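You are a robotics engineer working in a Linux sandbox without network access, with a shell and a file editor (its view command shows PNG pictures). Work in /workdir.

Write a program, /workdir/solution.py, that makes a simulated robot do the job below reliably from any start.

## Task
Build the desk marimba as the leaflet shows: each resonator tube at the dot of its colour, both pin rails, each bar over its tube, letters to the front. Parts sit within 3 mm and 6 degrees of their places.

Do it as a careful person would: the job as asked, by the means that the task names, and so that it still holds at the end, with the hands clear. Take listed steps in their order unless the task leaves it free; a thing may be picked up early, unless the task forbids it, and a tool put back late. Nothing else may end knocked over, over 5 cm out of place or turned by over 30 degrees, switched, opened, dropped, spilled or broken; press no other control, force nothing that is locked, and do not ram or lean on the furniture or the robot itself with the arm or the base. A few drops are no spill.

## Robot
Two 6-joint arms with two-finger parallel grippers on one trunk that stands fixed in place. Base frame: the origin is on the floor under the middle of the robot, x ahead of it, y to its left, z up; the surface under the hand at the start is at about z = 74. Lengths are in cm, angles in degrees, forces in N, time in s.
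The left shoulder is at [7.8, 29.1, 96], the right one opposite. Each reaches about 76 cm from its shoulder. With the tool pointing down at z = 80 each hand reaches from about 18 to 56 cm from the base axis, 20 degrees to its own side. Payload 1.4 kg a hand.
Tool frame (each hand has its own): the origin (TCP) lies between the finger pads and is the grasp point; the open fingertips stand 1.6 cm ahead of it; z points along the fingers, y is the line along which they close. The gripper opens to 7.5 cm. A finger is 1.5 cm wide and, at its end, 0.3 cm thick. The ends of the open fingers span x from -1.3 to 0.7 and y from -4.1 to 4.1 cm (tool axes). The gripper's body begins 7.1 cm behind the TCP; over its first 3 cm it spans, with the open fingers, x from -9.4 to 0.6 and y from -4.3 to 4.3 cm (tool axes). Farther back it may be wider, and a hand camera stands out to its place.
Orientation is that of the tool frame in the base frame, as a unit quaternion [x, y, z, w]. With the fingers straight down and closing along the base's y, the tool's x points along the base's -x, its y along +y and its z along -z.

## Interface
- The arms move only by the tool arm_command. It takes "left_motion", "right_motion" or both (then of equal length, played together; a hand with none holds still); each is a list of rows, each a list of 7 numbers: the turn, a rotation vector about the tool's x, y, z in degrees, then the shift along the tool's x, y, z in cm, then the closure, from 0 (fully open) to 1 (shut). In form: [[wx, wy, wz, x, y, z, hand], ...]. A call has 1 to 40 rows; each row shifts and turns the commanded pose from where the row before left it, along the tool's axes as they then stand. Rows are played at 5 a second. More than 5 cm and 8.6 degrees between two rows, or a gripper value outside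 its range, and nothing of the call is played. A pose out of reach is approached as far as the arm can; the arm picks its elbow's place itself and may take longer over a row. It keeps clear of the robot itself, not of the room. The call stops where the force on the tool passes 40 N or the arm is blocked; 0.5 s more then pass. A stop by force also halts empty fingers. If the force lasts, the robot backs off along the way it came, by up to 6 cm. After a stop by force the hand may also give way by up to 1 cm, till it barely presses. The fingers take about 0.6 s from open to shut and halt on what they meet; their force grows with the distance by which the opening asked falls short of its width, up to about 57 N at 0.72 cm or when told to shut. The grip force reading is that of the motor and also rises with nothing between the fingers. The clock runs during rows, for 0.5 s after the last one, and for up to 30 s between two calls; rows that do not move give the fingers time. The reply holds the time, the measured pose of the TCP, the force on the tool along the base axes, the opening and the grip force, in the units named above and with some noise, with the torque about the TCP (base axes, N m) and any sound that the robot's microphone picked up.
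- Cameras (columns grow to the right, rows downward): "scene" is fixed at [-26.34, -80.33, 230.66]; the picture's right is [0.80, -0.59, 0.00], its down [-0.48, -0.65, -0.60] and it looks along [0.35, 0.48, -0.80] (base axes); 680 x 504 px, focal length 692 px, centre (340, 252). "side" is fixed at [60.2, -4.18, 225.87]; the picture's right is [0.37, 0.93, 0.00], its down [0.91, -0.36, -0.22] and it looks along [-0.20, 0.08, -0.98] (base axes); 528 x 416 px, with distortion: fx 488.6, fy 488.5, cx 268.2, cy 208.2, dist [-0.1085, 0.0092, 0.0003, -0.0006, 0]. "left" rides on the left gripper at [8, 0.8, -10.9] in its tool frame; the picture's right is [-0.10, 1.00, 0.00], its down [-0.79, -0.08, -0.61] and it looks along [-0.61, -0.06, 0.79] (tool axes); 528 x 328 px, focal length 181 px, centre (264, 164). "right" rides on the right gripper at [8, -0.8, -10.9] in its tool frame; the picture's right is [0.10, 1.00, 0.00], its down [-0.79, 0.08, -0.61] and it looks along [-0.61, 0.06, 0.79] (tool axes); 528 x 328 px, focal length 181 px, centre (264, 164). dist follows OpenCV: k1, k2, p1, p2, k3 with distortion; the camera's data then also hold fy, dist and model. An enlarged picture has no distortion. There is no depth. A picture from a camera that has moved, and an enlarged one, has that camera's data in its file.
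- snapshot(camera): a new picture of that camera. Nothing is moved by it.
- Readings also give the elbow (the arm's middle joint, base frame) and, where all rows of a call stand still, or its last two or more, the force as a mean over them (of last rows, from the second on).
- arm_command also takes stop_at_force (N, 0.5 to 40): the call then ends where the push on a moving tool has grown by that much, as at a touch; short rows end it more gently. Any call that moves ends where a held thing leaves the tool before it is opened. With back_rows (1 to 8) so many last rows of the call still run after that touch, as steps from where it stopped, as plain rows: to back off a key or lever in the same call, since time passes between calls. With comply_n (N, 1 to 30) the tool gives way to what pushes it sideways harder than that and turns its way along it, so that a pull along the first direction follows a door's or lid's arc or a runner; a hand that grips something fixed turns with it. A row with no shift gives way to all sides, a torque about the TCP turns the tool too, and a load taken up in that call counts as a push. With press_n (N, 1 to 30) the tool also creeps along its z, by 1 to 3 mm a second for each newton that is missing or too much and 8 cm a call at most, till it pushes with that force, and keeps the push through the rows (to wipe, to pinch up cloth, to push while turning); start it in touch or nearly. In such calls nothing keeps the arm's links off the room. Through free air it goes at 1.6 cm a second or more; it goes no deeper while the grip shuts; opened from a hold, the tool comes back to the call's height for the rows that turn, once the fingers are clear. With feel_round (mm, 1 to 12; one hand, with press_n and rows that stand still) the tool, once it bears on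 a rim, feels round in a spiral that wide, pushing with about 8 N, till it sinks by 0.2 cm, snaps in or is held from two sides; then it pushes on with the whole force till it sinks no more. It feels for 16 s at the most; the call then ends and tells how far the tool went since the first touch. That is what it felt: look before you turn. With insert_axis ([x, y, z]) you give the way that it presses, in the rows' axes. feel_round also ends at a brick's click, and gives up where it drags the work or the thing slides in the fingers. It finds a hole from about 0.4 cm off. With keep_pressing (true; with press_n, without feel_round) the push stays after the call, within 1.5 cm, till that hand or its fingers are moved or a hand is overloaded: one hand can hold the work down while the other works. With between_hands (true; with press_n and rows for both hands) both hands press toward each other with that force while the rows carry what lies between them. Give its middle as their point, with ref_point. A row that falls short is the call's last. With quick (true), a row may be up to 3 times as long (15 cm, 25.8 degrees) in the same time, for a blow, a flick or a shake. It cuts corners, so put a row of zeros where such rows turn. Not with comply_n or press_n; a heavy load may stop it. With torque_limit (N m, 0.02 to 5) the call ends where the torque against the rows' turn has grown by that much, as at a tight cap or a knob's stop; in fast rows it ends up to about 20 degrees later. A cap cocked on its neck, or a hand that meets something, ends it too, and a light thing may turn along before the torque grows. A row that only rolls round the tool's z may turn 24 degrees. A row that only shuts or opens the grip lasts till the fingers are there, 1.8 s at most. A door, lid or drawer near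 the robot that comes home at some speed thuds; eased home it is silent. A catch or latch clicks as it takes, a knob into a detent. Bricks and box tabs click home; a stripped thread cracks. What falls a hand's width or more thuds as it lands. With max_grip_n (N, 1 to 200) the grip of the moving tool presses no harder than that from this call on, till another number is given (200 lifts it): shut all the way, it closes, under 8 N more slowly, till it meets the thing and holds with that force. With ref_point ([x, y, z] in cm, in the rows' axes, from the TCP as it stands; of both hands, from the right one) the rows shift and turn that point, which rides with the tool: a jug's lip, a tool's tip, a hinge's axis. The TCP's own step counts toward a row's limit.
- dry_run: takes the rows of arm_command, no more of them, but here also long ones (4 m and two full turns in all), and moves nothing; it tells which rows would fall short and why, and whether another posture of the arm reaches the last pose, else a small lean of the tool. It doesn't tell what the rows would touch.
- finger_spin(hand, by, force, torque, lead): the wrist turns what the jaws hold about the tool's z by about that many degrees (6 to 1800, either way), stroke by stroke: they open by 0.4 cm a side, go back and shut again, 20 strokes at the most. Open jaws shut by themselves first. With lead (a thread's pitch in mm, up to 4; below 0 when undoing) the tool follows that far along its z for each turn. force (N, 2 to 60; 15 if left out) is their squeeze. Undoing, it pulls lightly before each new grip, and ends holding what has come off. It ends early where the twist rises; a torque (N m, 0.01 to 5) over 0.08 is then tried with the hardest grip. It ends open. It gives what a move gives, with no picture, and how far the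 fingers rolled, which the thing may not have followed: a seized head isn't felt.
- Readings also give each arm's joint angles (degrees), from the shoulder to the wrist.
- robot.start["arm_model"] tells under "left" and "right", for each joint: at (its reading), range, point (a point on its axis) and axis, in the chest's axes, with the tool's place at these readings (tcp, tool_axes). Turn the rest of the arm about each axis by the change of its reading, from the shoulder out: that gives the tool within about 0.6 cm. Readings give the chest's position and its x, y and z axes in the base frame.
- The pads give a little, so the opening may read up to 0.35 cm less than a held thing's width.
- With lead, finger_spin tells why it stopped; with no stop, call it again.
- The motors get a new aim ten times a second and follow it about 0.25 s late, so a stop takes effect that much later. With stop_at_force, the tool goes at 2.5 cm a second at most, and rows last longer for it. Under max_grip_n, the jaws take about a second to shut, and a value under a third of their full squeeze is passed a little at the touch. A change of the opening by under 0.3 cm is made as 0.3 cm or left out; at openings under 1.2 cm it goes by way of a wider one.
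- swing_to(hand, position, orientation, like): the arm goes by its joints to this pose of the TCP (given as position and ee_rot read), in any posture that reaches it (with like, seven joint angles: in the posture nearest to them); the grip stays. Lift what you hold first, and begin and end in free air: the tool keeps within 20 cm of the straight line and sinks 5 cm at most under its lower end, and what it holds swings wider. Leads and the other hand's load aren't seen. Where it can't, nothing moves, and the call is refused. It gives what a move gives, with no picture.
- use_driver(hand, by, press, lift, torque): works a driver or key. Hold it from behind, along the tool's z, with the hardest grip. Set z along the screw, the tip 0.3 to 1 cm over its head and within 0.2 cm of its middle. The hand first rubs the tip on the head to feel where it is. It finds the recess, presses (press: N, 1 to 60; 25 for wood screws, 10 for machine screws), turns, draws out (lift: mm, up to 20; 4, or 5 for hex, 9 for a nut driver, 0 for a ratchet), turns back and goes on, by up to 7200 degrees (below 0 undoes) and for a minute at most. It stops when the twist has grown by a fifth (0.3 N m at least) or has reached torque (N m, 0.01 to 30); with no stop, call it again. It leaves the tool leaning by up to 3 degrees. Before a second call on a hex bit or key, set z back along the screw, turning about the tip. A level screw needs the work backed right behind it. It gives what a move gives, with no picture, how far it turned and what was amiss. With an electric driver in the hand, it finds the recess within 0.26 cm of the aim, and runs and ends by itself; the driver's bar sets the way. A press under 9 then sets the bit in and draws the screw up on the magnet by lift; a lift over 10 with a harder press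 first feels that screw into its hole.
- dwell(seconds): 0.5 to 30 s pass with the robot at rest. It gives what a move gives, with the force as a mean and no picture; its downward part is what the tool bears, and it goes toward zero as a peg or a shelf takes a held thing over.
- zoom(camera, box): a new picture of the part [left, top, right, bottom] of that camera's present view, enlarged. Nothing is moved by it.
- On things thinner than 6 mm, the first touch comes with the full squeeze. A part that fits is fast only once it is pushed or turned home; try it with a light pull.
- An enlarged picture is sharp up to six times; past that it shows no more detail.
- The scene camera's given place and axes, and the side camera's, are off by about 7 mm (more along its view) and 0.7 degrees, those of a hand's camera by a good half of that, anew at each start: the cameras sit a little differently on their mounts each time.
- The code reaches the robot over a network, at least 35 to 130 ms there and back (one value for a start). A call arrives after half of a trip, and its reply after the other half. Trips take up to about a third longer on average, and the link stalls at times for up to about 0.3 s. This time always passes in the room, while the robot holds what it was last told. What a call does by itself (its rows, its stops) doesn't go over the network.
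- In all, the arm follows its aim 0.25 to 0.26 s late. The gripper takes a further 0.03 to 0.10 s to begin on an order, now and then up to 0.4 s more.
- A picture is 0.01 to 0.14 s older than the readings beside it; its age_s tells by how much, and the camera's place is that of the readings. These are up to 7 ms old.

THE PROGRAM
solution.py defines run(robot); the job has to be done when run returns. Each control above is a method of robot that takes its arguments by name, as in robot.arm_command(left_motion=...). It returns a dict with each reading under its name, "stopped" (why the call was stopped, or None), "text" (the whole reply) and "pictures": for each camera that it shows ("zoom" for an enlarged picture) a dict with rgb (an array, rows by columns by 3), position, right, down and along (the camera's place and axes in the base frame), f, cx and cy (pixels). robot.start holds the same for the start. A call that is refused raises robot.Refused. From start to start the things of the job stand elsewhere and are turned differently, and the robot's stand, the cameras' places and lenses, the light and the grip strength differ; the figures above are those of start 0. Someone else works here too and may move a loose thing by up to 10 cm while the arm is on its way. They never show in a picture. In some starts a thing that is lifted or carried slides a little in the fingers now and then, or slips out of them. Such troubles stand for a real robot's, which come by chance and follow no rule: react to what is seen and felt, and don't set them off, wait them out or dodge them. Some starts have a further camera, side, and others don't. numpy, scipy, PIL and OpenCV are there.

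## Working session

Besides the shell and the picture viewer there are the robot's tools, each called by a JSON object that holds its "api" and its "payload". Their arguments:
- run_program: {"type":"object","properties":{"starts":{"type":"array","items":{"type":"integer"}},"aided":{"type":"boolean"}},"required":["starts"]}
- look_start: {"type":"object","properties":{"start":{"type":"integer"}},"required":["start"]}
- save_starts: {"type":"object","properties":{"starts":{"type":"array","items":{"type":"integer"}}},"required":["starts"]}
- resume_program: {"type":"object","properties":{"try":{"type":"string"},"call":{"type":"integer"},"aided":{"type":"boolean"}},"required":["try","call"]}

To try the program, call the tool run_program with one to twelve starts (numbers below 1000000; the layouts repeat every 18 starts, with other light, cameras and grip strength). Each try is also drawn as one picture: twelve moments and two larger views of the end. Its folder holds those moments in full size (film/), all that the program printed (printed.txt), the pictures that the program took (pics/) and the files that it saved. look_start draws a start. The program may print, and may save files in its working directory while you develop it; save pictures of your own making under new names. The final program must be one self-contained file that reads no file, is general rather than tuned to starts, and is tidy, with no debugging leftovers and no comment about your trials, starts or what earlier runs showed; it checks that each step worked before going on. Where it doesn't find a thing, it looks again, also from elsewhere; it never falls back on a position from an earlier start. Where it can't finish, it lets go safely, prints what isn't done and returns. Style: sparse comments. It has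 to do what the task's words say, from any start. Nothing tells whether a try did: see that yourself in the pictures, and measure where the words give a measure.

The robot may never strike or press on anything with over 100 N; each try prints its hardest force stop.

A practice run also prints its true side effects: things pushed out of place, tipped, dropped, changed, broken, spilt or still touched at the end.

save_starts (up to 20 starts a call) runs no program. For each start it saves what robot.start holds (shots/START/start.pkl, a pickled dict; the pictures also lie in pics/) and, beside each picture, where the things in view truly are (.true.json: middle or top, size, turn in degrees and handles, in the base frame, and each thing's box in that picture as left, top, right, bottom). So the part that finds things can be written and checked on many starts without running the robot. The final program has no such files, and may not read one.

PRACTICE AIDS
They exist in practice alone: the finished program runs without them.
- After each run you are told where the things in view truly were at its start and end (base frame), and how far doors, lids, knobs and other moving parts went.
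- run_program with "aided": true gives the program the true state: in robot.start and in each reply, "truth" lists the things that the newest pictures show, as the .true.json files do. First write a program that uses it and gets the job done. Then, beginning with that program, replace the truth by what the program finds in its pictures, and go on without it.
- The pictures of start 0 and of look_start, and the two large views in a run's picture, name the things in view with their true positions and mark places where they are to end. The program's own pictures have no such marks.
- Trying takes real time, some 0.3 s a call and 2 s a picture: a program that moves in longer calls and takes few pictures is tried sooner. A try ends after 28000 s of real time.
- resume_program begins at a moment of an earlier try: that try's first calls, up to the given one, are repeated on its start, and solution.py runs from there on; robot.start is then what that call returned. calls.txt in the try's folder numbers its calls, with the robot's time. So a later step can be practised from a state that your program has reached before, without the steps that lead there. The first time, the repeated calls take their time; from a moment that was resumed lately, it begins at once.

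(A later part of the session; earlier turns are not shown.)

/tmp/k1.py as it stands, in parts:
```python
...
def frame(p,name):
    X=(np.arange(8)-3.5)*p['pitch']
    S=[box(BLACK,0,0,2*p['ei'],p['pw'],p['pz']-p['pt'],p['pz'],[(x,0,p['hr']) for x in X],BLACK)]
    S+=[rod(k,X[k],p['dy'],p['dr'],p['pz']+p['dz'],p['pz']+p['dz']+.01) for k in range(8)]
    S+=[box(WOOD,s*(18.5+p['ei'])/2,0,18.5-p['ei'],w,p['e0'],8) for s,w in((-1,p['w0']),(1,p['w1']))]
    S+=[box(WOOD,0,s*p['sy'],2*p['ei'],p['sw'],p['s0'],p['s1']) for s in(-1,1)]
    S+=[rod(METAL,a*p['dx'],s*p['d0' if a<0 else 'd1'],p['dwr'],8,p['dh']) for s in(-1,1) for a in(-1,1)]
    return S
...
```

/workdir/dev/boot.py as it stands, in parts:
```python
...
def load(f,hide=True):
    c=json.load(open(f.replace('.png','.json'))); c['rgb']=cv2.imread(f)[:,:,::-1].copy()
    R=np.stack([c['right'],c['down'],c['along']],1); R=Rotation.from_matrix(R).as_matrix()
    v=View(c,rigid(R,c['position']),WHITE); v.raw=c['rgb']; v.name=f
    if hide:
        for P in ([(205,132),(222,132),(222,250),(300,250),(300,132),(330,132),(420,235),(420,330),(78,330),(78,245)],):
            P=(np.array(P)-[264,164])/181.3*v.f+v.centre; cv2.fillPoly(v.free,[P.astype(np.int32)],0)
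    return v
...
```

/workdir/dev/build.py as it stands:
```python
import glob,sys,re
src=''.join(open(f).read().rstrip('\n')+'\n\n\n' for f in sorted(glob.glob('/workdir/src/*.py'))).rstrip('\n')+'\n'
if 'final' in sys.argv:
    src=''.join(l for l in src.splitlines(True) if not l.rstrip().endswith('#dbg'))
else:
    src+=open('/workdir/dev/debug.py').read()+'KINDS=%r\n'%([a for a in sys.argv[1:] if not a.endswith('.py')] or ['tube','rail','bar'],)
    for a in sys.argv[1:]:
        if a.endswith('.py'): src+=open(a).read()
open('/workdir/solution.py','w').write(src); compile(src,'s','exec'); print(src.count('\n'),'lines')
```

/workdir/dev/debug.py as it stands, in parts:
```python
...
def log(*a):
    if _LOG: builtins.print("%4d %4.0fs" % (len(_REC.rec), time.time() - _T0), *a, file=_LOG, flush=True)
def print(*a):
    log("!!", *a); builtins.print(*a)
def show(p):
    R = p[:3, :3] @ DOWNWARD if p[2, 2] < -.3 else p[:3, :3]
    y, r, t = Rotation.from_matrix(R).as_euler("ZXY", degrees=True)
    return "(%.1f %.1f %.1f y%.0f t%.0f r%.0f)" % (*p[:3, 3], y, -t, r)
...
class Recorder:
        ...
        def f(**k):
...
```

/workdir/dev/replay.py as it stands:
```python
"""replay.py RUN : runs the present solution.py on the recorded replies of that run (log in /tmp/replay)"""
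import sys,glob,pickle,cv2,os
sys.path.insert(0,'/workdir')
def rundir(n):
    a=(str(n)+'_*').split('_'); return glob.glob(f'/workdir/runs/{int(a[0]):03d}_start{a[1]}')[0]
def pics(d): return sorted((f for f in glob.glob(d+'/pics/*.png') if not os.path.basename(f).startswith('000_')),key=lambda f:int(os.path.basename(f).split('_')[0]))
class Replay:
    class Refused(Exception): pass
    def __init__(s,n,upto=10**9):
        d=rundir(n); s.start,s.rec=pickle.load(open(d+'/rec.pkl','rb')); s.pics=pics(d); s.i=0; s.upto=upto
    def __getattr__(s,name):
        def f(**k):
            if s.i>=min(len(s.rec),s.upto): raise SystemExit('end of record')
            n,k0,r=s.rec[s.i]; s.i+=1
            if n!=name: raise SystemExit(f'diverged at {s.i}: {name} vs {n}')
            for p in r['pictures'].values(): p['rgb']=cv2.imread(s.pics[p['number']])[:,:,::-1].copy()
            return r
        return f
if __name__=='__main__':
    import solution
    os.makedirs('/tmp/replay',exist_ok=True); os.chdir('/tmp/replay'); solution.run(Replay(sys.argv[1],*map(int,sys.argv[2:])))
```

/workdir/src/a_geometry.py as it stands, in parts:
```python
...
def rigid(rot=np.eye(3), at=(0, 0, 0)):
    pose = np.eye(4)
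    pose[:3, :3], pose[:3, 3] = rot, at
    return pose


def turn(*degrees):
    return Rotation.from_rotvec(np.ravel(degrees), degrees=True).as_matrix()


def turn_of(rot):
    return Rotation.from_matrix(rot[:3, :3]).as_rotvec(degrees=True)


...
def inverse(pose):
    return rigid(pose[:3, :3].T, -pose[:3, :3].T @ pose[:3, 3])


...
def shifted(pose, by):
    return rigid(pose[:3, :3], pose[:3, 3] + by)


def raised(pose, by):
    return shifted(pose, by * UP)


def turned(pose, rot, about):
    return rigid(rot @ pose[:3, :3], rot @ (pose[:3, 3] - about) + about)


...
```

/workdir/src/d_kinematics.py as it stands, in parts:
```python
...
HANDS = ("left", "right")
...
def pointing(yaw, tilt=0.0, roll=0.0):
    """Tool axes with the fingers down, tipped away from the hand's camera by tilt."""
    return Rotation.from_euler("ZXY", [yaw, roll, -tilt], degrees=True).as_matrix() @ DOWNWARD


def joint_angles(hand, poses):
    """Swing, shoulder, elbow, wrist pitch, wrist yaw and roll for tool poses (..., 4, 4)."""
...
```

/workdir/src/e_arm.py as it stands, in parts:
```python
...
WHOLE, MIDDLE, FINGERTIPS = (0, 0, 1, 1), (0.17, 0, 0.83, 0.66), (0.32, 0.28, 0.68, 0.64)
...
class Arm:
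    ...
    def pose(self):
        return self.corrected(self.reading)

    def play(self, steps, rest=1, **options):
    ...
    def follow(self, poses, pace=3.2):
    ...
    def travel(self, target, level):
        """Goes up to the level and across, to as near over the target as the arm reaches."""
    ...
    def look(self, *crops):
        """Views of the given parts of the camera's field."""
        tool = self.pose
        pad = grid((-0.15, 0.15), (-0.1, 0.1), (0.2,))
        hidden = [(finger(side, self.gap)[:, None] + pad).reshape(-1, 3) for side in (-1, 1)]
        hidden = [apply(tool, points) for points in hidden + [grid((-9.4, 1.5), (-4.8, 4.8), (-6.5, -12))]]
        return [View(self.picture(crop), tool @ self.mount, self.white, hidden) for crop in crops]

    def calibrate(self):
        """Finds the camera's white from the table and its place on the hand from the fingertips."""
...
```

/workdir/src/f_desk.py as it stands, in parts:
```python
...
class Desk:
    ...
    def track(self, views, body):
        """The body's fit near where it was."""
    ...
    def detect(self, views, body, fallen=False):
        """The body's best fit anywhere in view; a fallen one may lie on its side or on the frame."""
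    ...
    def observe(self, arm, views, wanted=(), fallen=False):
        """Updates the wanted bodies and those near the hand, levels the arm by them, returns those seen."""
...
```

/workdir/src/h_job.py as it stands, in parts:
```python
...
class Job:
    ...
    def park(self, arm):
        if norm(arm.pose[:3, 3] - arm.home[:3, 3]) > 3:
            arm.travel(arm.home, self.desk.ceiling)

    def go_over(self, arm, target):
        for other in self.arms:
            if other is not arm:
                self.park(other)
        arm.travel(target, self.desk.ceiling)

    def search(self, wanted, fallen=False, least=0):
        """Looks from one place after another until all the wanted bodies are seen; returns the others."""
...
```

View /tmp/a.png

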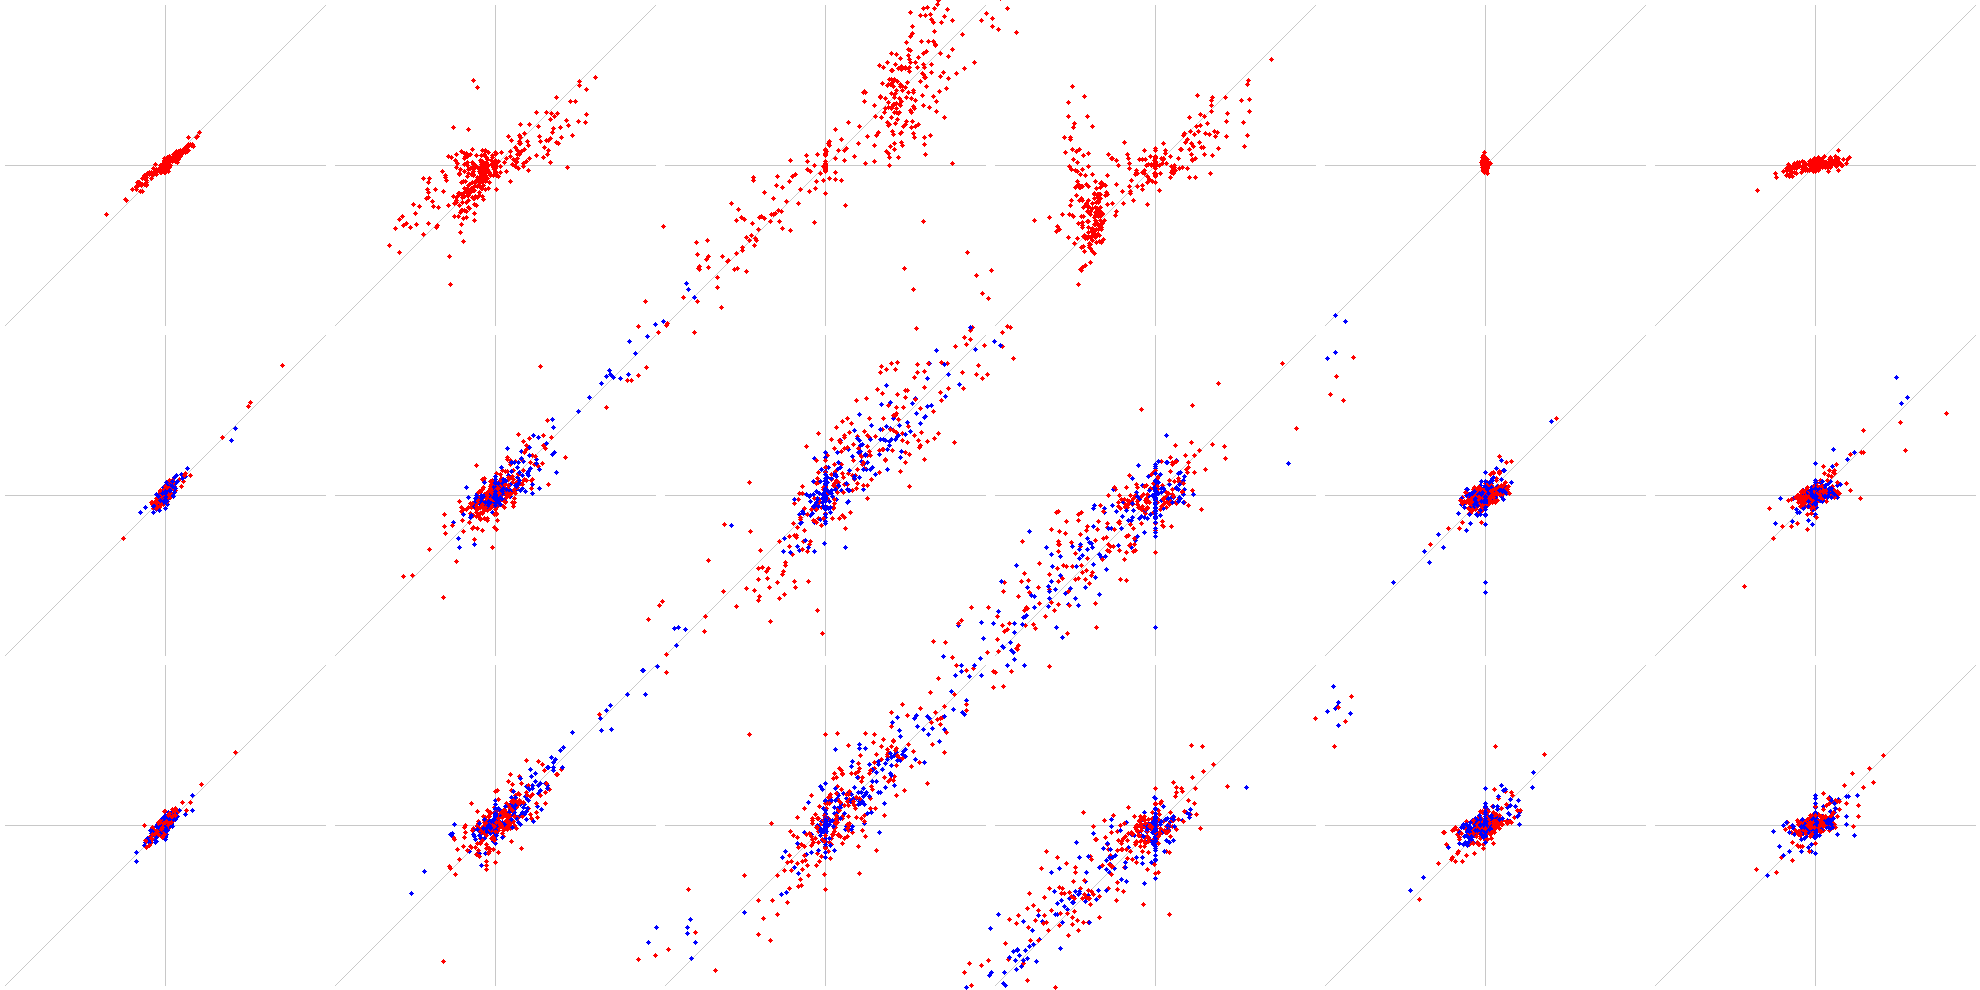

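```bash
cd /workdir && cat > /tmp/j3.py <<'EOF'
import sys,pickle,numpy as np,cv2
sys.path[:0]=['/workdir','/workdir/dev']
from replay import *; from solution import *
import builtins; print=builtins.print
rd=lambda r,h: rigid(Rotation.from_quat(r[h+'_ee_rot']).as_matrix(),r[h+'_position'])
ja=lambda r,h: np.array(r[h+'_joint angles'])[[0,1,3,4,5,6]]
for run in ['9_1','10_1','10_12']:
    start,rec=pickle.load(open(rundir(run)+'/rec.pkl','rb')); last={h:start for h in HANDS}; D=[]; pc={h:np.zeros(6) for h in HANDS}
    for i,(n,k,r) in enumerate(rec,1):
        if n!='arm_command': continue
        h='left' if 'left_motion' in k else 'right'
        c=p=rd(last[h],h); ct=p; cr=p
        for row in np.round(k[h+'_motion'],2): c=c@rigid(turn(row[:3]),row[3:6]); ct=ct@rigid(at=row[3:6]); cr=cr@rigid(turn(row[:3]))
        q=joint_angles(h,p); dc=joint_angles(h,c)-q; dr=ja(r,h)-ja(last[h],h)
        if 0.05<np.abs(dc).max()<2.5 and abs(r[h+'_ft_force'][2])<2.5 and abs(last[h][h+'_ft_force'][2])<2.5: D.append((dc,dr,joint_angles(h,ct)-q,joint_angles(h,cr)-q,pc[h],q))
        if run=='10_1' and 526<i<534: print(i,np.sum(k[h+'_motion'],0)[:6],'got',turn_of(inverse(p)@rd(r,h)),(inverse(p)@rd(r,h))[:3,3], 'clock',r['clock'])
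        last[h]=r; pc[h]=dc
    D=np.array(D)
    for j in range(4):
        A=np.c_[D[:,2,j],D[:,3,j],D[:,4,j].clip(-.5,.5)]; x=np.linalg.lstsq(A,D[:,1,j],rcond=None)[0]
        print(run,len(D),'joint',j,'gain shift/turn/prev',x,'res',np.std(D[:,1,j]-A@x).round(2),'sd',D[:,2,j].std().round(2),D[:,3,j].std().round(2))
EOF
python3 /tmp/j3.py
```

```text
9_1 270 joint 0 gain shift/turn/prev [-0.84  0.   -0.07] res 0.07 sd 0.23 0.0
9_1 270 joint 1 gain shift/turn/prev [0.58 0.   0.38] res 0.27 sd 0.57 0.0
9_1 270 joint 2 gain shift/turn/prev [0.88 0.   0.24] res 0.61 sd 1.29 0.0
9_1 270 joint 3 gain shift/turn/prev [0.49 0.   0.77] res 0.44 sd 0.85 0.0
527 [ 0.31 -0.09 -0.35 -0.16 -0.02  0.52] got [ 0.27 -0.51 -0.01] [-0.32 -0.06  0.02] clock 515.9
528 [ 0.04  0.41 -0.34  0.16  0.04  0.5 ] got [ 0.14  0.21 -0.16] [0.16 0.18 0.72] clock 516.9
529 [-0.1   0.21 -0.18  0.   -0.14 -0.22] got [ 0.43 -0.81 -0.01] [-0.4  -0.34 -0.54] clock 517.9
531 [-0.36  0.8  -0.22  0.56  0.21  0.35] got [-0.86  1.88  0.02] [1.02 0.47 0.69] clock 519.0
532 [ 0.51 -1.08 -0.24 -0.45 -0.25 -0.36] got [ 0.6  -1.37 -0.01] [-0.69 -0.4  -0.58] clock 520.0
533 [-0.09  0.29 -0.23  0.24  0.15  0.22] got [-0.34  0.6  -0.51] [0.51 0.33 0.49] clock 521.0
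10_1 300 joint 0 gain shift/turn/prev [-0.13 -0.06  0.06] res 0.12 sd 0.11 0.09
10_1 300 joint 1 gain shift/turn/prev [0.4  0.36 0.43] res 0.33 sd 0.95 1.09
10_1 300 joint 2 gain shift/turn/prev [0.51 0.29 0.32] res 0.83 sd 2.28 2.17
10_1 300 joint 3 gain shift/turn/prev [0.62 0.49 0.75] res 0.49 sd 1.48 1.48
10_12 302 joint 0 gain shift/turn/prev [-0.27 -0.14 -0.03] res 0.14 sd 0.14 0.11
10_12 302 joint 1 gain shift/turn/prev [0.43 0.31 0.57] res 0.25 sd 0.62 0.72
10_12 302 joint 2 gain shift/turn/prev [0.69 0.43 0.57] res 0.58 sd 1.48 1.35
10_12 302 joint 3 gain shift/turn/prev [0.68 0.5  0.78] res 0.41 sd 1.11 1.06
```

```bash
cd /workdir && cat > /tmp/x.py <<'EOF'
def _run(robot):
    job=Job(robot); L,R=job.arms
    job.park(L); rng=np.random.default_rng(0)
    def jac(p):
        q=joint_angles('right',p); return np.array([(joint_angles('right',p@rigid(turn(e[:3]),e[3:]))-q)/1e-3 for e in np.eye(6)*1e-3]).T
    for t0 in (rigid(pointing(56,1),(48,-9,86)), rigid(pointing(80,20),(42,5,86))):
        R.travel(t0,84); R.follow([t0]); log('posture',joint_angles('right',R.reading))
        for d in (.25,-.25):
            o=[]; p=R.reading
            for i in range(10): R.play([[0,d,0,0,0,0]]); o.append(turn_of(inverse(p)@R.reading)[1])
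            log('turn',d,np.array(o))
        R.follow([t0])
        for mode in ('plain','up1','up2','joint','up1slow'):
            E=[]
            for k in range(6):
                t=turned(shifted(t0,rng.normal(0,.15,3)),turn(rng.normal(0,.3,3)),t0[:3,3]); row=[]
                for it in range(3):
                    if mode=='plain': R.follow([t],1.2)
                    elif mode=='up1': R.follow([raised(t,1),t],1.2)
                    elif mode=='up1slow': R.follow([raised(t,1.2),raised(t,1.2),t],.4)
                    elif mode=='up2': R.follow([raised(t,2),t],1.2)
                    else:
                        dq=joint_angles('right',raised(t,1))-joint_angles('right',t); dq=np.where(dq<-.02,-1,1)*np.maximum(np.abs(dq),(.4,1.3,1.5,1.8,1,1))
                        e=np.linalg.solve(jac(t),dq); pre=t@rigid(turn(e[:3]),e[3:]); R.follow([pre,pre,t],.6)
                    row.append(np.r_[turn(0,0,-30)@(R.pose-t)[:3,3],turn_of(R.pose@inverse(t))])
                E.append(row)
            E=np.array(E); log(mode,*(np.sqrt((E[1:,i]**2).mean(0)) for i in range(3)))
EOF
python3 dev/build.py /tmp/x.py
```

```text
1400 lines
```

{"api": "run_program", "payload": {"starts": [1]}}

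```text
start 1: the program ran to its end; ended at 348 s after 227 calls; force stops 0; side effects: none; picture: runs/011_start1/film.png
truly, at the start (base frame, cm): marimba frame middle [47.0, 4.7, 78.9], turned -93.0 degrees; resonator tube middle [34.9, 47.9, 77.7], turned -92.0 degrees; tone bar middle [45.9, -26.4, 74.7], turned -86.0 degrees; resonator tube middle [22.9, -17.6, 77.2], turned -100.0 degrees; tone bar middle [46.2, 33.7, 74.7], turned -89.0 degrees; resonator tube middle [25.4, 28.5, 76.8], turned -107.0 degrees; tone bar middle [47.2, 41.1, 74.7], turned -90.0 degrees; resonator tube middle [23.8, -41.7, 76.6], turned -65.0 degrees; tone bar middle [44.8, -41.0, 74.7], turned -79.0 degrees; resonator tube middle [30.8, 40.6, 76.3], turned -75.0 degrees; tone bar middle [44.2, -18.5, 74.7], turned -95.0 degrees; resonator tube middle [31.2, -21.3, 76.0], turned -74.0 degrees; tone bar middle [48.3, 48.2, 74.7], turned -87.0 degrees; resonator tube middle [32.7, 28.0, 75.7], turned -100.0 degrees; tone bar middle [44.5, 28.5, 74.7], turned -90.0 degrees; resonator tube middle [26.8, -34.7, 75.6], turned -102.0 degrees
truly, at the end (base frame, cm): marimba frame middle [47.0, 4.7, 78.9], turned -93.0 degrees; resonator tube middle [34.9, 47.9, 77.7], turned -92.0 degrees; tone bar middle [45.9, -26.4, 74.7], turned -86.0 degrees; resonator tube middle [22.9, -17.6, 77.2], turned -100.0 degrees; tone bar middle [46.2, 33.7, 74.7], turned -89.0 degrees; resonator tube middle [25.4, 28.5, 76.8], turned -107.0 degrees; tone bar middle [47.2, 41.1, 74.7], turned -90.0 degrees; resonator tube middle [23.8, -41.7, 76.6], turned -65.0 degrees; tone bar middle [44.8, -41.0, 74.7], turned -79.0 degrees; resonator tube middle [30.8, 40.6,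 76.3], turned -75.0 degrees; tone bar middle [44.2, -18.5, 74.7], turned -95.0 degrees; resonator tube middle [31.2, -21.3, 76.0], turned -74.0 degrees; tone bar middle [48.3, 48.2, 74.7], turned -87.0 degrees; resonator tube middle [32.7, 28.0, 75.7], turned -100.0 degrees; tone bar middle [44.5, 28.5, 74.7], turned -90.0 degrees; resonator tube middle [26.8, -34.7, 75.6], turned -102.0 degrees
```

```bash
cd /workdir && dev/lg 11_1 0 9999 220
```

```text
1 travel left (26.0 38.0 98.0 y-0 t-0 r0) off [-.15 .08 .05] [18. -3. 108. 76. . 18.]
2 travel right (48.0 -9.0 86.0 y56 t1 r0) off [.06 -.01 .23] [29. 61. 40. 78. -. -26.]
3 posture [28.77 62.64 36.92 79.97 .68 -27.43]
13 turn .25 [. -.1 -.91 -1.62 -1.62 -2.07 -4.8 -4.9 -7.74 -7.79]
23 turn -.25 [. 3.34 3.54 3.24 4.75 6.02 6.02 6.02 8.28 8.28]
42 plain [.12 .11 .05 .4 .29 .17] [.3 .1 .26 .24 .89 .09] [.23 .06 .22 .35 .6 .08]
51 TEXT right hand out of reach, approached as far as the arm can: row 1 (row 1: joint 4 at its end (1 is at the shoulder); short by .5 cm and 1.0 degrees)
60 up1 [1.24 .13 .21 1.56 2.38 .32] [.69 .08 .22 .81 1.24 .17] [.33 .05 .16 .36 .72 .23]
61 TEXT right hand out of reach, approached as far as the arm can: row 2 (row 2: joint 4 at its end (1 is at the shoulder); short by 1.2 cm and 1.0 degrees)
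62 TEXT right hand out of reach, approached as far as the arm can: row 1 (row 1: joint 4 at its end (1 is at the shoulder); short by .5 cm and 1.0 degrees)
63 TEXT right hand out of reach, approached as far as the arm can: row 1 (row 1: joint 4 at its end (1 is at the shoulder); short by .4 cm and 1.0 degrees)
64 TEXT right hand out of reach, approached as far as the arm can: row 1 (row 1: joint 4 at its end (1 is at the shoulder); short by .5 cm and 1.0 degrees)
65 TEXT right hand out of reach, approached as far as the arm can: row 1 (row 1: joint 4 at its end (1 is at the shoulder); short by .6 cm and 1.0 degrees)
66 TEXT right hand out of reach, approached as far as the arm can: row 1 (row 1: joint 4 at its end (1 is at the shoulder); short by .4 cm and 1.0 degrees)
78 up2 [1.09 .14 .7 1.31 2.09 .4] [.22 .14 .73 .29 .54 .32] [.18 .08 .8 .14 .34 .13]
96 joint [.44 .06 .07 .45 .9 .16] [.09 .07 .11 .16 .12 .11] [.47 .05 .14 .38 .82 .1]
114 up1slow [.96 .16 .14 1.05 2.04 .37] [.24 .06 .11 .41 .49 .28] [.18 .06 .04 .32 .4 .3]
115 travel right (42.0 5.0 86.0 y80 t20 r0) off [-.01 -.26 -.14] [43. 49. 62. 53. 11. -35.]
116 posture [43.12 48.7 62.26 52.36 11.88 -35.33]
126 turn .25 [.2 -.26 -.26 -.08 .01 -.08 .42 .42 .77 1.06]
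136 turn -.25 [.03 .36 .53 .53 .36 .27 -.16 -.16 -.46 -.88]
155 plain [.27 .12 .29 .69 .52 .39] [.19 .04 .19 .24 .46 .29] [.09 .07 .09 .26 .19 .18]
173 up1 [.17 .07 .23 .39 .54 .7] [.07 .05 .11 .16 .33 .23] [.16 .05 .27 .25 .37 .14]
191 up2 [.1 .12 .27 .56 .26 .41] [.09 .09 .08 .21 .17 .36] [.07 .03 .11 .12 .15 .12]
209 joint [.04 .06 .11 .13 .22 .2] [.05 .06 .07 .21 .22 .06] [.05 .07 .06 .16 .18 .12]
227 up1slow [.04 .1 .24 .28 .29 .25] [.09 .04 .16 .22 .11 .22] [.06 .09 .14 .28 .17 .14]
227 cpu .894233072
```

```bash
cd /workdir && cat > /tmp/j4.py <<'EOF'
import sys,pickle,numpy as np,cv2
sys.path[:0]=['/workdir','/workdir/dev']
from replay import *; from solution import *
import builtins; print=builtins.print
rd=lambda r,h: rigid(Rotation.from_quat(r[h+'_ee_rot']).as_matrix(),r[h+'_position'])
start,rec=pickle.load(open(rundir('11_1')+'/rec.pkl','rb')); h='right'
for i in [*range(3,16),*range(116,127)]:
    n,k,r=rec[i-1]; print(i,k[h+'_motion'][0][:6],r[h+'_position'],r[h+'_ee_rot'],r[h+'_joint angles'],r[h+'_ft_force'])
print(rec[9][2]['text'])
EOF
python3 /tmp/j4.py
```

```text
3 [-0.96, 0.31, -0.71, 0.03, 0.06, 0.23] [47.99, -9.03, 85.9] [-0.471, 0.882, 0.006, 0.004] [28.8, 62.5, 0.0, 37.2, 79.8, 89.3, -27.4] [2.5, 0.2, 0.1]
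4 [0.0, 0.25, 0.0, 0.0, 0.0, 0.0] [47.97, -9.06, 85.87] [-0.472, 0.882, 0.006, 0.004] [28.8, 62.5, 0.0, 37.3, 79.8, 89.3, -27.6] [3.0, 1.2, 0.9]
5 [0.0, 0.25, 0.0, 0.0, 0.0, 0.0] [48.0, -8.93, 86.0] [-0.473, 0.881, 0.006, 0.005] [28.9, 62.8, 0.0, 36.3, 80.3, 89.4, -27.6] [-2.3, 0.0, -0.1]
6 [0.0, 0.25, 0.0, 0.0, 0.0, 0.0] [48.61, -8.68, 85.86] [-0.473, 0.881, 0.006, 0.013] [28.8, 64.3, 0.0, 33.7, 80.5, 89.3, -27.7] [0.2, 0.1, -0.5]
7 [0.0, 0.25, 0.0, 0.0, 0.0, 0.0] [48.9, -8.46, 85.88] [-0.473, 0.881, 0.006, 0.02] [28.9, 64.6, 0.0, 33.0, 80.2, 89.4, -27.6] [-4.1, -2.1, -0.4]
8 [0.0, 0.25, 0.0, 0.0, 0.0, 0.0] [48.9, -8.46, 85.88] [-0.473, 0.881, 0.006, 0.02] [28.9, 64.6, 0.0, 32.9, 80.2, 89.4, -27.6] [-3.6, -2.3, -0.7]
9 [0.0, 0.25, 0.0, 0.0, 0.0, 0.0] [49.18, -8.26, 85.73] [-0.474, 0.88, 0.005, 0.025] [29.0, 65.2, 0.0, 32.0, 79.9, 89.5, -27.6] [-5.4, -3.3, -0.7]
10 [0.0, 0.25, 0.0, 0.0, 0.0, 0.0] [50.59, -7.52, 85.61] [-0.473, 0.879, 0.005, 0.052] [28.9, 67.0, 0.0, 28.5, 78.6, 89.4, -27.6] [-4.5, -3.0, -0.6]
11 [0.0, 0.25, 0.0, 0.0, 0.0, 0.0] [50.59, -7.52, 85.61] [-0.473, 0.879, 0.005, 0.053] [28.9, 67.0, 0.0, 28.4, 78.6, 89.4, -27.6] [-4.4, -2.5, -1.0]
12 [0.0, 0.25, 0.0, 0.0, 0.0, 0.0] [51.97, -6.67, 85.56] [-0.473, 0.877, 0.005, 0.081] [29.0, 68.8, 0.0, 25.1, 76.8, 89.5, -27.6] [-4.3, -3.7, -1.6]
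13 [0.0, 0.25, 0.0, 0.0, 0.0, 0.0] [52.01, -6.69, 85.55] [-0.473, 0.877, 0.004, 0.082] [29.0, 68.8, 0.0, 25.0, 76.8, 89.6, -27.6] [-4.8, -3.9, -3.1]
14 [0.0, -0.25, 0.0, 0.0, 0.0, 0.0] [52.01, -6.69, 85.54] [-0.473, 0.877, 0.004, 0.082] [29.0, 68.8, 0.0, 25.0, 76.8, 89.6, -27.6] [-4.8, -3.4, -1.0]
15 [0.0, -0.25, 0.0, 0.0, 0.0, 0.0] [50.61, -7.52, 85.25] [-0.474, 0.879, 0.004, 0.049] [29.0, 67.8, 0.0, 27.9, 78.6, 89.6, -27.6] [2.1, 2.5, -1.3]
116 [-0.51, -1.01, -0.27, -0.29, 0.04, -0.05] [42.13, 5.11, 86.06] [-0.634, 0.753, 0.112, 0.137] [43.1, 48.8, 0.0, 62.1, 52.5, 78.1, -35.3] [-0.7, 0.6, -0.6]
117 [0.0, 0.25, 0.0, 0.0, 0.0, 0.0] [42.01, 5.06, 85.97] [-0.635, 0.753, 0.113, 0.134] [43.1, 48.8, 0.0, 62.3, 52.5, 78.0, -35.4] [4.9, 3.9, -0.2]
118 [0.0, 0.25, 0.0, 0.0, 0.0, 0.0] [42.11, 5.28, 86.18] [-0.635, 0.751, 0.113, 0.139] [43.2, 48.8, 0.0, 61.8, 52.5, 78.0, -35.4] [-2.0, -0.9, -1.8]
119 [0.0, 0.25, 0.0, 0.0, 0.0, 0.0] [42.12, 5.28, 86.19] [-0.635, 0.751, 0.113, 0.139] [43.2, 48.8, 0.0, 61.8, 52.5, 78.0, -35.4] [-1.6, -1.4, -1.1]
120 [0.0, 0.25, 0.0, 0.0, 0.0, 0.0] [42.12, 5.37, 86.47] [-0.636, 0.751, 0.113, 0.137] [43.3, 49.1, 0.0, 60.5, 53.7, 78.0, -35.4] [-3.9, -2.7, 0.0]
121 [0.0, 0.25, 0.0, 0.0, 0.0, 0.0] [42.11, 5.36, 86.47] [-0.636, 0.751, 0.113, 0.136] [43.3, 49.1, 0.0, 60.5, 53.7, 78.0, -35.4] [-4.5, -3.0, -0.7]
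122 [0.0, 0.25, 0.0, 0.0, 0.0, 0.0] [42.17, 5.3, 86.47] [-0.636, 0.751, 0.113, 0.137] [43.2, 49.1, 0.0, 60.5, 53.7, 78.0, -35.5] [-0.2, -0.9, -0.5]
123 [0.0, 0.25, 0.0, 0.0, 0.0, 0.0] [42.11, 5.38, 86.49] [-0.637, 0.751, 0.111, 0.133] [43.4, 49.7, 0.0, 59.4, 54.7, 78.1, -35.5] [-3.6, -3.2, -0.8]
124 [0.0, 0.25, 0.0, 0.0, 0.0, 0.0] [42.11, 5.38, 86.49] [-0.637, 0.751, 0.111, 0.133] [43.4, 49.7, 0.0, 59.4, 54.7, 78.1, -35.5] [-3.3, -2.6, -0.2]
125 [0.0, 0.25, 0.0, 0.0, 0.0, 0.0] [42.13, 5.36, 86.49] [-0.637, 0.752, 0.11, 0.13] [43.4, 50.1, 0.0, 58.6, 55.5, 78.4, -35.4] [-4.5, -3.2, -0.7]
126 [0.0, 0.25, 0.0, 0.0, 0.0, 0.0] [42.17, 5.31, 86.47] [-0.637, 0.752, 0.106, 0.13] [43.5, 50.1, 0.0, 58.5, 55.5, 78.7, -35.5] [0.5, -0.1, 0.8]
clock: 14.3
left_position: [25.88, 38.02, 97.96]
left_ee_rot: [-0.002, 1.0, 0.002, -0.003]
left_ft_force: [1.4, 0.1, 0.0]
left_wrist_torque: [0.01, 0.04, 0.0]
left_finger_gap: 7.5
left_grasp_force: 0.1
left_joint angles: [-18.1, -3.4, 0.0, 108.0, 75.6, 90.3, -17.9]
left_elbow: [6.41, 30.1, 122.4]
right_position: [50.59, -7.52, 85.61]
right_ee_rot: [-0.473, 0.879, 0.005, 0.052]
right_ft_force: [-4.5, -3.0, -0.6]
right_wrist_torque: [0.25, -0.36, -0.01]
right_finger_gap: 7.5
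right_grasp_force: 0.0
right_joint angles: [28.9, 67.0, 0.0, 28.5, 78.6, 89.4, -27.6]
right_elbow: [29.01, -17.32, 106.32]
right joints allow a turn about the tool's z of: [20.0, -90.0]
chest position: [-0.01, -0.01, 96.0]
chest axes: [[1.0, 0.0, 0.0], [0.0, 1.0, 0.0], [0.0, 0.0, 1.0]]
```

```bash
cd /workdir && cat > /tmp/j4.py <<'EOF'
import sys,pickle,numpy as np,cv2
sys.path[:0]=['/workdir','/workdir/dev']
from replay import *; from solution import *
import builtins; print=builtins.print
start,rec=pickle.load(open(rundir('11_1')+'/rec.pkl','rb')); h='right'
m=start['arm_model']['right']; print([(j['at'],j['range']) for j in (m['joints'] if isinstance(m,dict) else m)])
for i in [*range(48,54),*range(60,66)]:
    n,k,r=rec[i-1]; print(i,np.sum(k[h+'_motion'],0)[:6],r[h+'_position'],r[h+'_joint angles'])
EOF
python3 /tmp/j4.py; grep -h TEXT runs/0{07,10}*/log.txt | cut -c1-260 | head
```

```text
 430  476s TEXT stops so far: 1, the hardest at 40 N
 430  476s TEXT stopped in row 4 (right hand): the force on the tool passed its limit at 40 N (the readings are from after the stop); the commanded pose is now the measured one
 431  478s TEXT stops so far: 1, the hardest at 40 N
 432  482s TEXT stops so far: 1, the hardest at 40 N
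 435  485s TEXT stops so far: 1, the hardest at 40 N
 438  488s TEXT stops so far: 1, the hardest at 40 N
 439  489s TEXT stops so far: 1, the hardest at 40 N
 440  490s TEXT stops so far: 1, the hardest at 40 N
 443  492s TEXT stops so far: 1, the hardest at 40 N
 444  494s TEXT stops so far: 1, the hardest at 40 NTraceback (most recent call last):
  File "/tmp/j4.py", line 6, in <module>
    m=start['arm_model']['right']; print([(j['at'],j['range']) for j in (m['joints'] if isinstance(m,dict) else m)])
                                                                         ~^^^^^^^^^^
KeyError: 'joints'
```

```bash
cd /workdir && sed -i "s/; print(\[(j.*$/; print(m)/" /tmp/j4.py && python3 /tmp/j4.py; grep -h 'TEXT.*reach' runs/0{07,10}*/log.txt | cut -c1-300 | head -5
```

```text
{'at': [42.86, 14.53, 0.0, 85.68, 79.34, 90.44, 42.3], 'range': [[-148.0, 173.0], [-88.0, 118.0], [0.0, 0.0], [2.0, 175.0], [-88.0, 88.0], [2.0, 178.0], [-118.0, 118.0]], 'point': [[6.0, -30.0, -4.09], [7.46, -28.64, 0.0], [7.46, -28.64, 0.0], [12.32, -24.13, 25.56], [30.77, -7.01, 27.12], [33.71, -4.28, 19.75], [30.86, -6.97, 16.19]], 'axis': [[0.0, 0.0, 1.0], [-0.6802, 0.733, 0.0], [0.0, 0.0, 0.0], [-0.6802, 0.733, 0.0], [-0.6802, 0.733, 0.0], [-0.733, -0.6802, -0.008], [0.0111, -0.0002, -0.9999]], 'slides': [False, False, False, False, False, False, False], 'tcp': [26.6, -7.02, 3.04], 'tool_axes': [[-0.9999, -0.0098, -0.0111], [-0.0098, 1.0, -0.0004], [0.0111, -0.0002, -0.9999]]}
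48 [-0.97  2.48  0.04  1.12  0.62 -0.33] [48.13, -8.87, 86.03] [29.0, 63.5, 0.0, 34.9, 81.0, 89.7, -27.8]
49 [ 0.24 -0.03  0.62 -0.13 -0.08 -0.02] [49.47, -8.24, 85.93] [29.1, 65.3, 0.0, 31.2, 80.0, 90.2, -27.6]
50 [-1.51  2.28  0.42  1.09  0.67 -0.18] [48.53, -8.84, 86.3] [28.9, 63.6, 0.0, 34.1, 80.8, 90.0, -27.2]
51 [-0.5   0.61 -0.09  0.11  0.23  0.24] [48.06, -9.01, 86.36] [29.0, 63.0, 0.0, 35.1, 81.2, 90.0, -27.2]
52 [-0.09 -0.87  0.25  0.1   0.25  0.29] [46.04, -10.04, 86.41] [29.0, 60.3, 0.0, 41.1, 82.3, 90.0, -27.1]
53 [ 1.9  -4.61  0.29 -1.85 -0.83  0.26] [47.3, -9.23, 86.19] [29.0, 60.2, 0.0, 41.0, 78.7, 89.7, -26.5]
60 [-0.55  1.02  0.25  0.38  0.25 -0.25] [48.83, -8.49, 86.16] [29.2, 64.3, 0.0, 32.9, 80.5, 90.3, -27.3]
61 [-0.9   1.13  0.18  0.84  0.21 -0.14] [49.3, -8.28, 87.13] [29.1, 63.5, 0.0, 32.1, 80.3, 90.3, -27.3]
62 [-1.76  2.75  0.18  1.28  0.49  0.78] [48.73, -8.65, 87.2] [29.1, 62.6, 0.0, 33.7, 80.8, 90.3, -27.3]
63 [-1.17  1.64  0.08  0.68  0.23  0.9 ] [48.11, -9.06, 87.45] [29.0, 61.5, 0.0, 35.4, 81.5, 90.3, -27.3]
64 [-0.69  0.3   0.64 -0.22  0.28  1.42] [47.99, -9.04, 87.53] [29.1, 61.2, 0.0, 35.8, 81.5, 90.2, -27.3]
65 [-0.69  0.3   0.64 -0.27  0.17  1.51] [48.11, -8.92, 87.64] [29.1, 61.2, 0.0, 35.5, 81.4, 90.2, -27.2]
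 737  810s TEXT left hand out of reach, approached as far as the arm can: row 1 (row 1: the arm can't take that pose from this posture; short by 1.3 cm and 2.0 degrees)
 794  871s TEXT left hand out of reach, approached as far as the arm can: row 22 (row 22: the arm can't take that pose from this posture; short by 0.4 cm and 0.0 degrees)
```

```bash
cd /workdir && cat > /tmp/x.py <<'EOF'
def _run(robot):
    job=Job(robot); L,R=job.arms; desk=job.desk
    for a in job.arms: a.calibrate()
    job.search([desk.frame],least=4)
    for A,t0 in ((R,rigid(pointing(56,12),(48,-9,88))),(L,rigid(pointing(-56,12),(48,9,88)))):
        job.go_over(A,t0); A.follow([t0]); desk.observe(A,A.look(WHOLE,MIDDLE),[desk.frame]); F0=desk.frame.pose.copy(); A.weights=A.weights*0+A.weights
        log('err',A.errors[-1])
        rel=inverse(A.pose)@F0
        for i in range(16):
            A.play([[0,.5,0,0,0,0]]*2)
            v=A.look(WHOLE); desk.frame.pose=A.pose@rel; f=desk.track(v,desk.frame) or desk.detect(v,desk.frame)
            if not f: log('lost'); continue
            rel=inverse(A.pose)@f.pose; true=F0@inverse(rel)
            log(i,'read',show(A.reading),joint_angles(A.hand,A.reading)[1:4].round(),'true',show(true),joint_angles(A.hand,true)[1:4].round(),'%.2f'%f.quality)
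        A.play([[0,-2,0,0,0,0]]*6)
EOF
python3 dev/build.py /tmp/x.py
```

```text
1388 lines
```

{"api": "run_program", "payload": {"starts": [1]}}

```text
start 1: the program ran to its end; ended at 94 s after 116 calls; force stops 0; side effects: none; picture: runs/012_start1/film.png
truly, at the start (base frame, cm): marimba frame middle [47.0, 4.7, 78.9], turned -93.0 degrees; resonator tube middle [34.9, 47.9, 77.7], turned -92.0 degrees; tone bar middle [45.9, -26.4, 74.7], turned -86.0 degrees; resonator tube middle [22.9, -17.6, 77.2], turned -100.0 degrees; tone bar middle [46.2, 33.7, 74.7], turned -89.0 degrees; resonator tube middle [25.4, 28.5, 76.8], turned -107.0 degrees; tone bar middle [47.2, 41.1, 74.7], turned -90.0 degrees; resonator tube middle [23.8, -41.7, 76.6], turned -65.0 degrees; tone bar middle [44.8, -41.0, 74.7], turned -79.0 degrees; resonator tube middle [30.8, 40.6, 76.3], turned -75.0 degrees; tone bar middle [44.2, -18.5, 74.7], turned -95.0 degrees; resonator tube middle [31.2, -21.3, 76.0], turned -74.0 degrees; tone bar middle [48.3, 48.2, 74.7], turned -87.0 degrees; resonator tube middle [32.7, 28.0, 75.7], turned -100.0 degrees; tone bar middle [44.5, 28.5, 74.7], turned -90.0 degrees; resonator tube middle [26.8, -34.7, 75.6], turned -102.0 degrees
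truly, at the end (base frame, cm): marimba frame middle [47.0, 4.7, 78.9], turned -93.0 degrees; resonator tube middle [34.9, 47.9, 77.7], turned -92.0 degrees; tone bar middle [45.9, -26.4, 74.7], turned -86.0 degrees; resonator tube middle [22.9, -17.6, 77.2], turned -100.0 degrees; tone bar middle [46.2, 33.7, 74.7], turned -89.0 degrees; resonator tube middle [25.4, 28.5, 76.8], turned -107.0 degrees; tone bar middle [47.2, 41.1, 74.7], turned -90.0 degrees; resonator tube middle [23.8, -41.7, 76.6], turned -65.0 degrees; tone bar middle [44.8, -41.0, 74.7], turned -79.0 degrees; resonator tube middle [30.8, 40.6, 76.3], turned -75.0 degrees; tone bar middle [44.2, -18.5, 74.7], turned -95.0 degrees; resonator tube middle [31.2, -21.3, 76.0], turned -74.0 degrees; tone bar middle [48.3, 48.2, 74.7], turned -87.0 degrees; resonator tube middle [32.7, 28.0, 75.7], turned -100.0 degrees; tone bar middle [44.5, 28.5, 74.7], turned -90.0 degrees; resonator tube middle [26.8, -34.7, 75.6], turned -102.0 degrees
```

```bash
cd /workdir && dev/lg 12_1 0 9999 170 'read|err|lost|TEXT|!!' | sed 's/hand out of reach, approached as far as the arm can//'
```

```text
45 err [-1.06 3.33 -.16]
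47 0 read (48.0 -9.1 87.9 y56 t13 r-0) [45. 65. 59.] true (48.0 -9.2 87.9 y56 t10 r0) [49. 57. 65.] .92
49 1 read (47.9 -9.1 87.9 y56 t13 r-0) [45. 63. 60.] true (48.0 -9.2 87.9 y56 t10 r1) [50. 56. 67.] .91
51 2 read (47.9 -9.0 87.9 y56 t12 r0) [47. 61. 62.] true (48.0 -9.2 87.9 y56 t8 r1) [51. 53. 69.] .93
53 3 read (47.9 -9.0 87.9 y56 t11 r0) [48. 59. 64.] true (48.0 -9.2 87.9 y56 t8 r1) [52. 51. 71.] .92
55 4 read (47.9 -9.1 87.9 y57 t10 r0) [49. 57. 66.] true (48.0 -9.2 88.0 y56 t7 r1) [54. 48. 73.] .92
57 5 read (47.9 -9.0 87.9 y57 t9 r0) [50. 55. 67.] true (48.0 -9.2 87.9 y56 t6 r1) [55. 46. 74.] .92
59 6 read (47.9 -9.1 87.8 y57 t8 r-0) [51. 54. 69.] true (48.0 -9.2 88.0 y57 t5 r1) [57. 43. 76.] .93
61 7 read (48.0 -9.0 87.9 y57 t7 r0) [53. 50. 72.] true (48.1 -9.1 88.0 y57 t3 r1) [59. 38. 80.] .93
63 8 read (47.9 -9.0 87.8 y57 t6 r0) [54. 48. 73.] true (48.0 -9.1 87.9 y57 t3 r1) [61. 36. 82.] .93
65 9 read (48.0 -9.0 87.9 y57 t5 r-0) [56. 45. 75.] true (48.1 -9.2 88.0 y57 t2 r1) [62. 33. 84.] .92
67 10 read (47.9 -9.0 88.0 y57 t4 r0) [57. 42. 78.] true (48.0 -9.2 88.1 y57 t1 r1) [65. 27. 88.] .90
69 11 read (48.0 -9.0 88.0 y57 t3 r0) [59. 38. 80.] true (48.1 -9.2 88.1 y57 t-0 r1) [72. 14. 95.] .94
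71 12 read (49.0 -8.5 87.9 y57 t4 r-1) [62. 34. 81.] true (49.0 -8.7 87.8 y57 t1 r-0) [72. 13. 93.] .90
73 13 read (50.0 -7.9 87.5 y57 t5 r-2) [64. 30. 80.] true (50.0 -8.2 87.3 y57 t2 r-2) [73. 12. 90.] .87
75 14 read (50.6 -7.6 87.5 y57 t6 r-4) [65. 29. 79.] true (50.5 -7.9 87.3 y57 t4 r-3) [73. 12. 89.] .89
77 15 read (50.6 -7.5 87.5 y57 t6 r-4) [64. 29. 79.] true (50.6 -7.8 87.3 y57 t4 r-4) [73. 12. 89.] .90
83 err [2.33 1.31 .1]
85 0 read (47.9 8.9 88.0 y-56 t13 r-1) [47. 61. 62.] true (48.0 9.0 88.2 y-56 t10 r-0) [49. 57. 65.] .86
87 1 read (47.9 9.0 88.1 y-56 t12 r-2) [47. 59. 64.] true (48.0 9.0 88.2 y-56 t10 r-0) [49. 56. 67.] .85
89 2 read (47.9 8.9 88.0 y-56 t11 r-2) [49. 57. 66.] true (48.0 9.1 88.2 y-56 t9 r-1) [51. 53. 69.] .79
91 3 read (47.9 9.0 88.1 y-56 t10 r-2) [50. 55. 68.] true (48.1 9.2 88.3 y-56 t7 r-1) [52. 50. 71.] .82
93 4 read (47.8 9.0 88.0 y-56 t8 r-2) [52. 52. 70.] true (47.9 9.2 88.1 y-56 t6 r-1) [54. 47. 74.] .84
95 5 read (47.9 9.0 88.1 y-57 t8 r-2) [53. 50. 71.] true (48.0 9.1 88.3 y-57 t6 r-1) [55. 45. 75.] .85
97 6 read (47.9 9.0 88.1 y-57 t7 r-2) [54. 47. 73.] true (48.1 9.1 88.3 y-57 t5 r-1) [57. 42. 77.] .93
99 7 read (48.0 8.9 88.1 y-57 t6 r-2) [56. 44. 76.] true (48.1 9.0 88.4 y-57 t4 r-0) [59. 39. 80.] .94
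101 8 read (48.0 9.0 88.1 y-57 t5 r-2) [58. 41. 78.] true (48.1 9.1 88.3 y-57 t3 r-1) [61. 34. 83.] .93
103 9 read (47.9 9.0 88.2 y-57 t4 r-2) [59. 39. 80.] true (48.0 9.1 88.4 y-57 t2 r-0) [62. 32. 84.] .96
105 10 read (47.9 8.9 88.1 y-57 t3 r-2) [61. 35. 83.] true (48.1 9.1 88.3 y-57 t1 r-1) [67. 22. 90.] .94
107 11 read (48.4 8.7 88.1 y-57 t3 r-2) [63. 30. 84.] true (48.7 8.8 88.2 y-57 t1 r0) [72. 14. 93.] .92
109 12 read (48.8 8.5 87.9 y-57 t3 r-1) [64. 29. 84.] true (49.0 8.6 88.0 y-57 t2 r1) [72. 14. 93.] .92
111 13 read (49.3 8.2 87.8 y-57 t4 r0) [65. 27. 84.] true (49.5 8.4 88.0 y-57 t3 r2) [72. 14. 91.] .90
113 14 read (48.8 8.5 87.3 y-57 t3 r-1) [65. 28. 84.] true (49.0 8.6 87.3 y-57 t1 r1) [73. 14. 92.] .91
115 15 read (48.4 8.7 87.5 y-57 t2 r-0) [64. 30. 84.] true (48.6 8.8 87.6 y-57 t0 r1) [72. 14. 93.] .88
```

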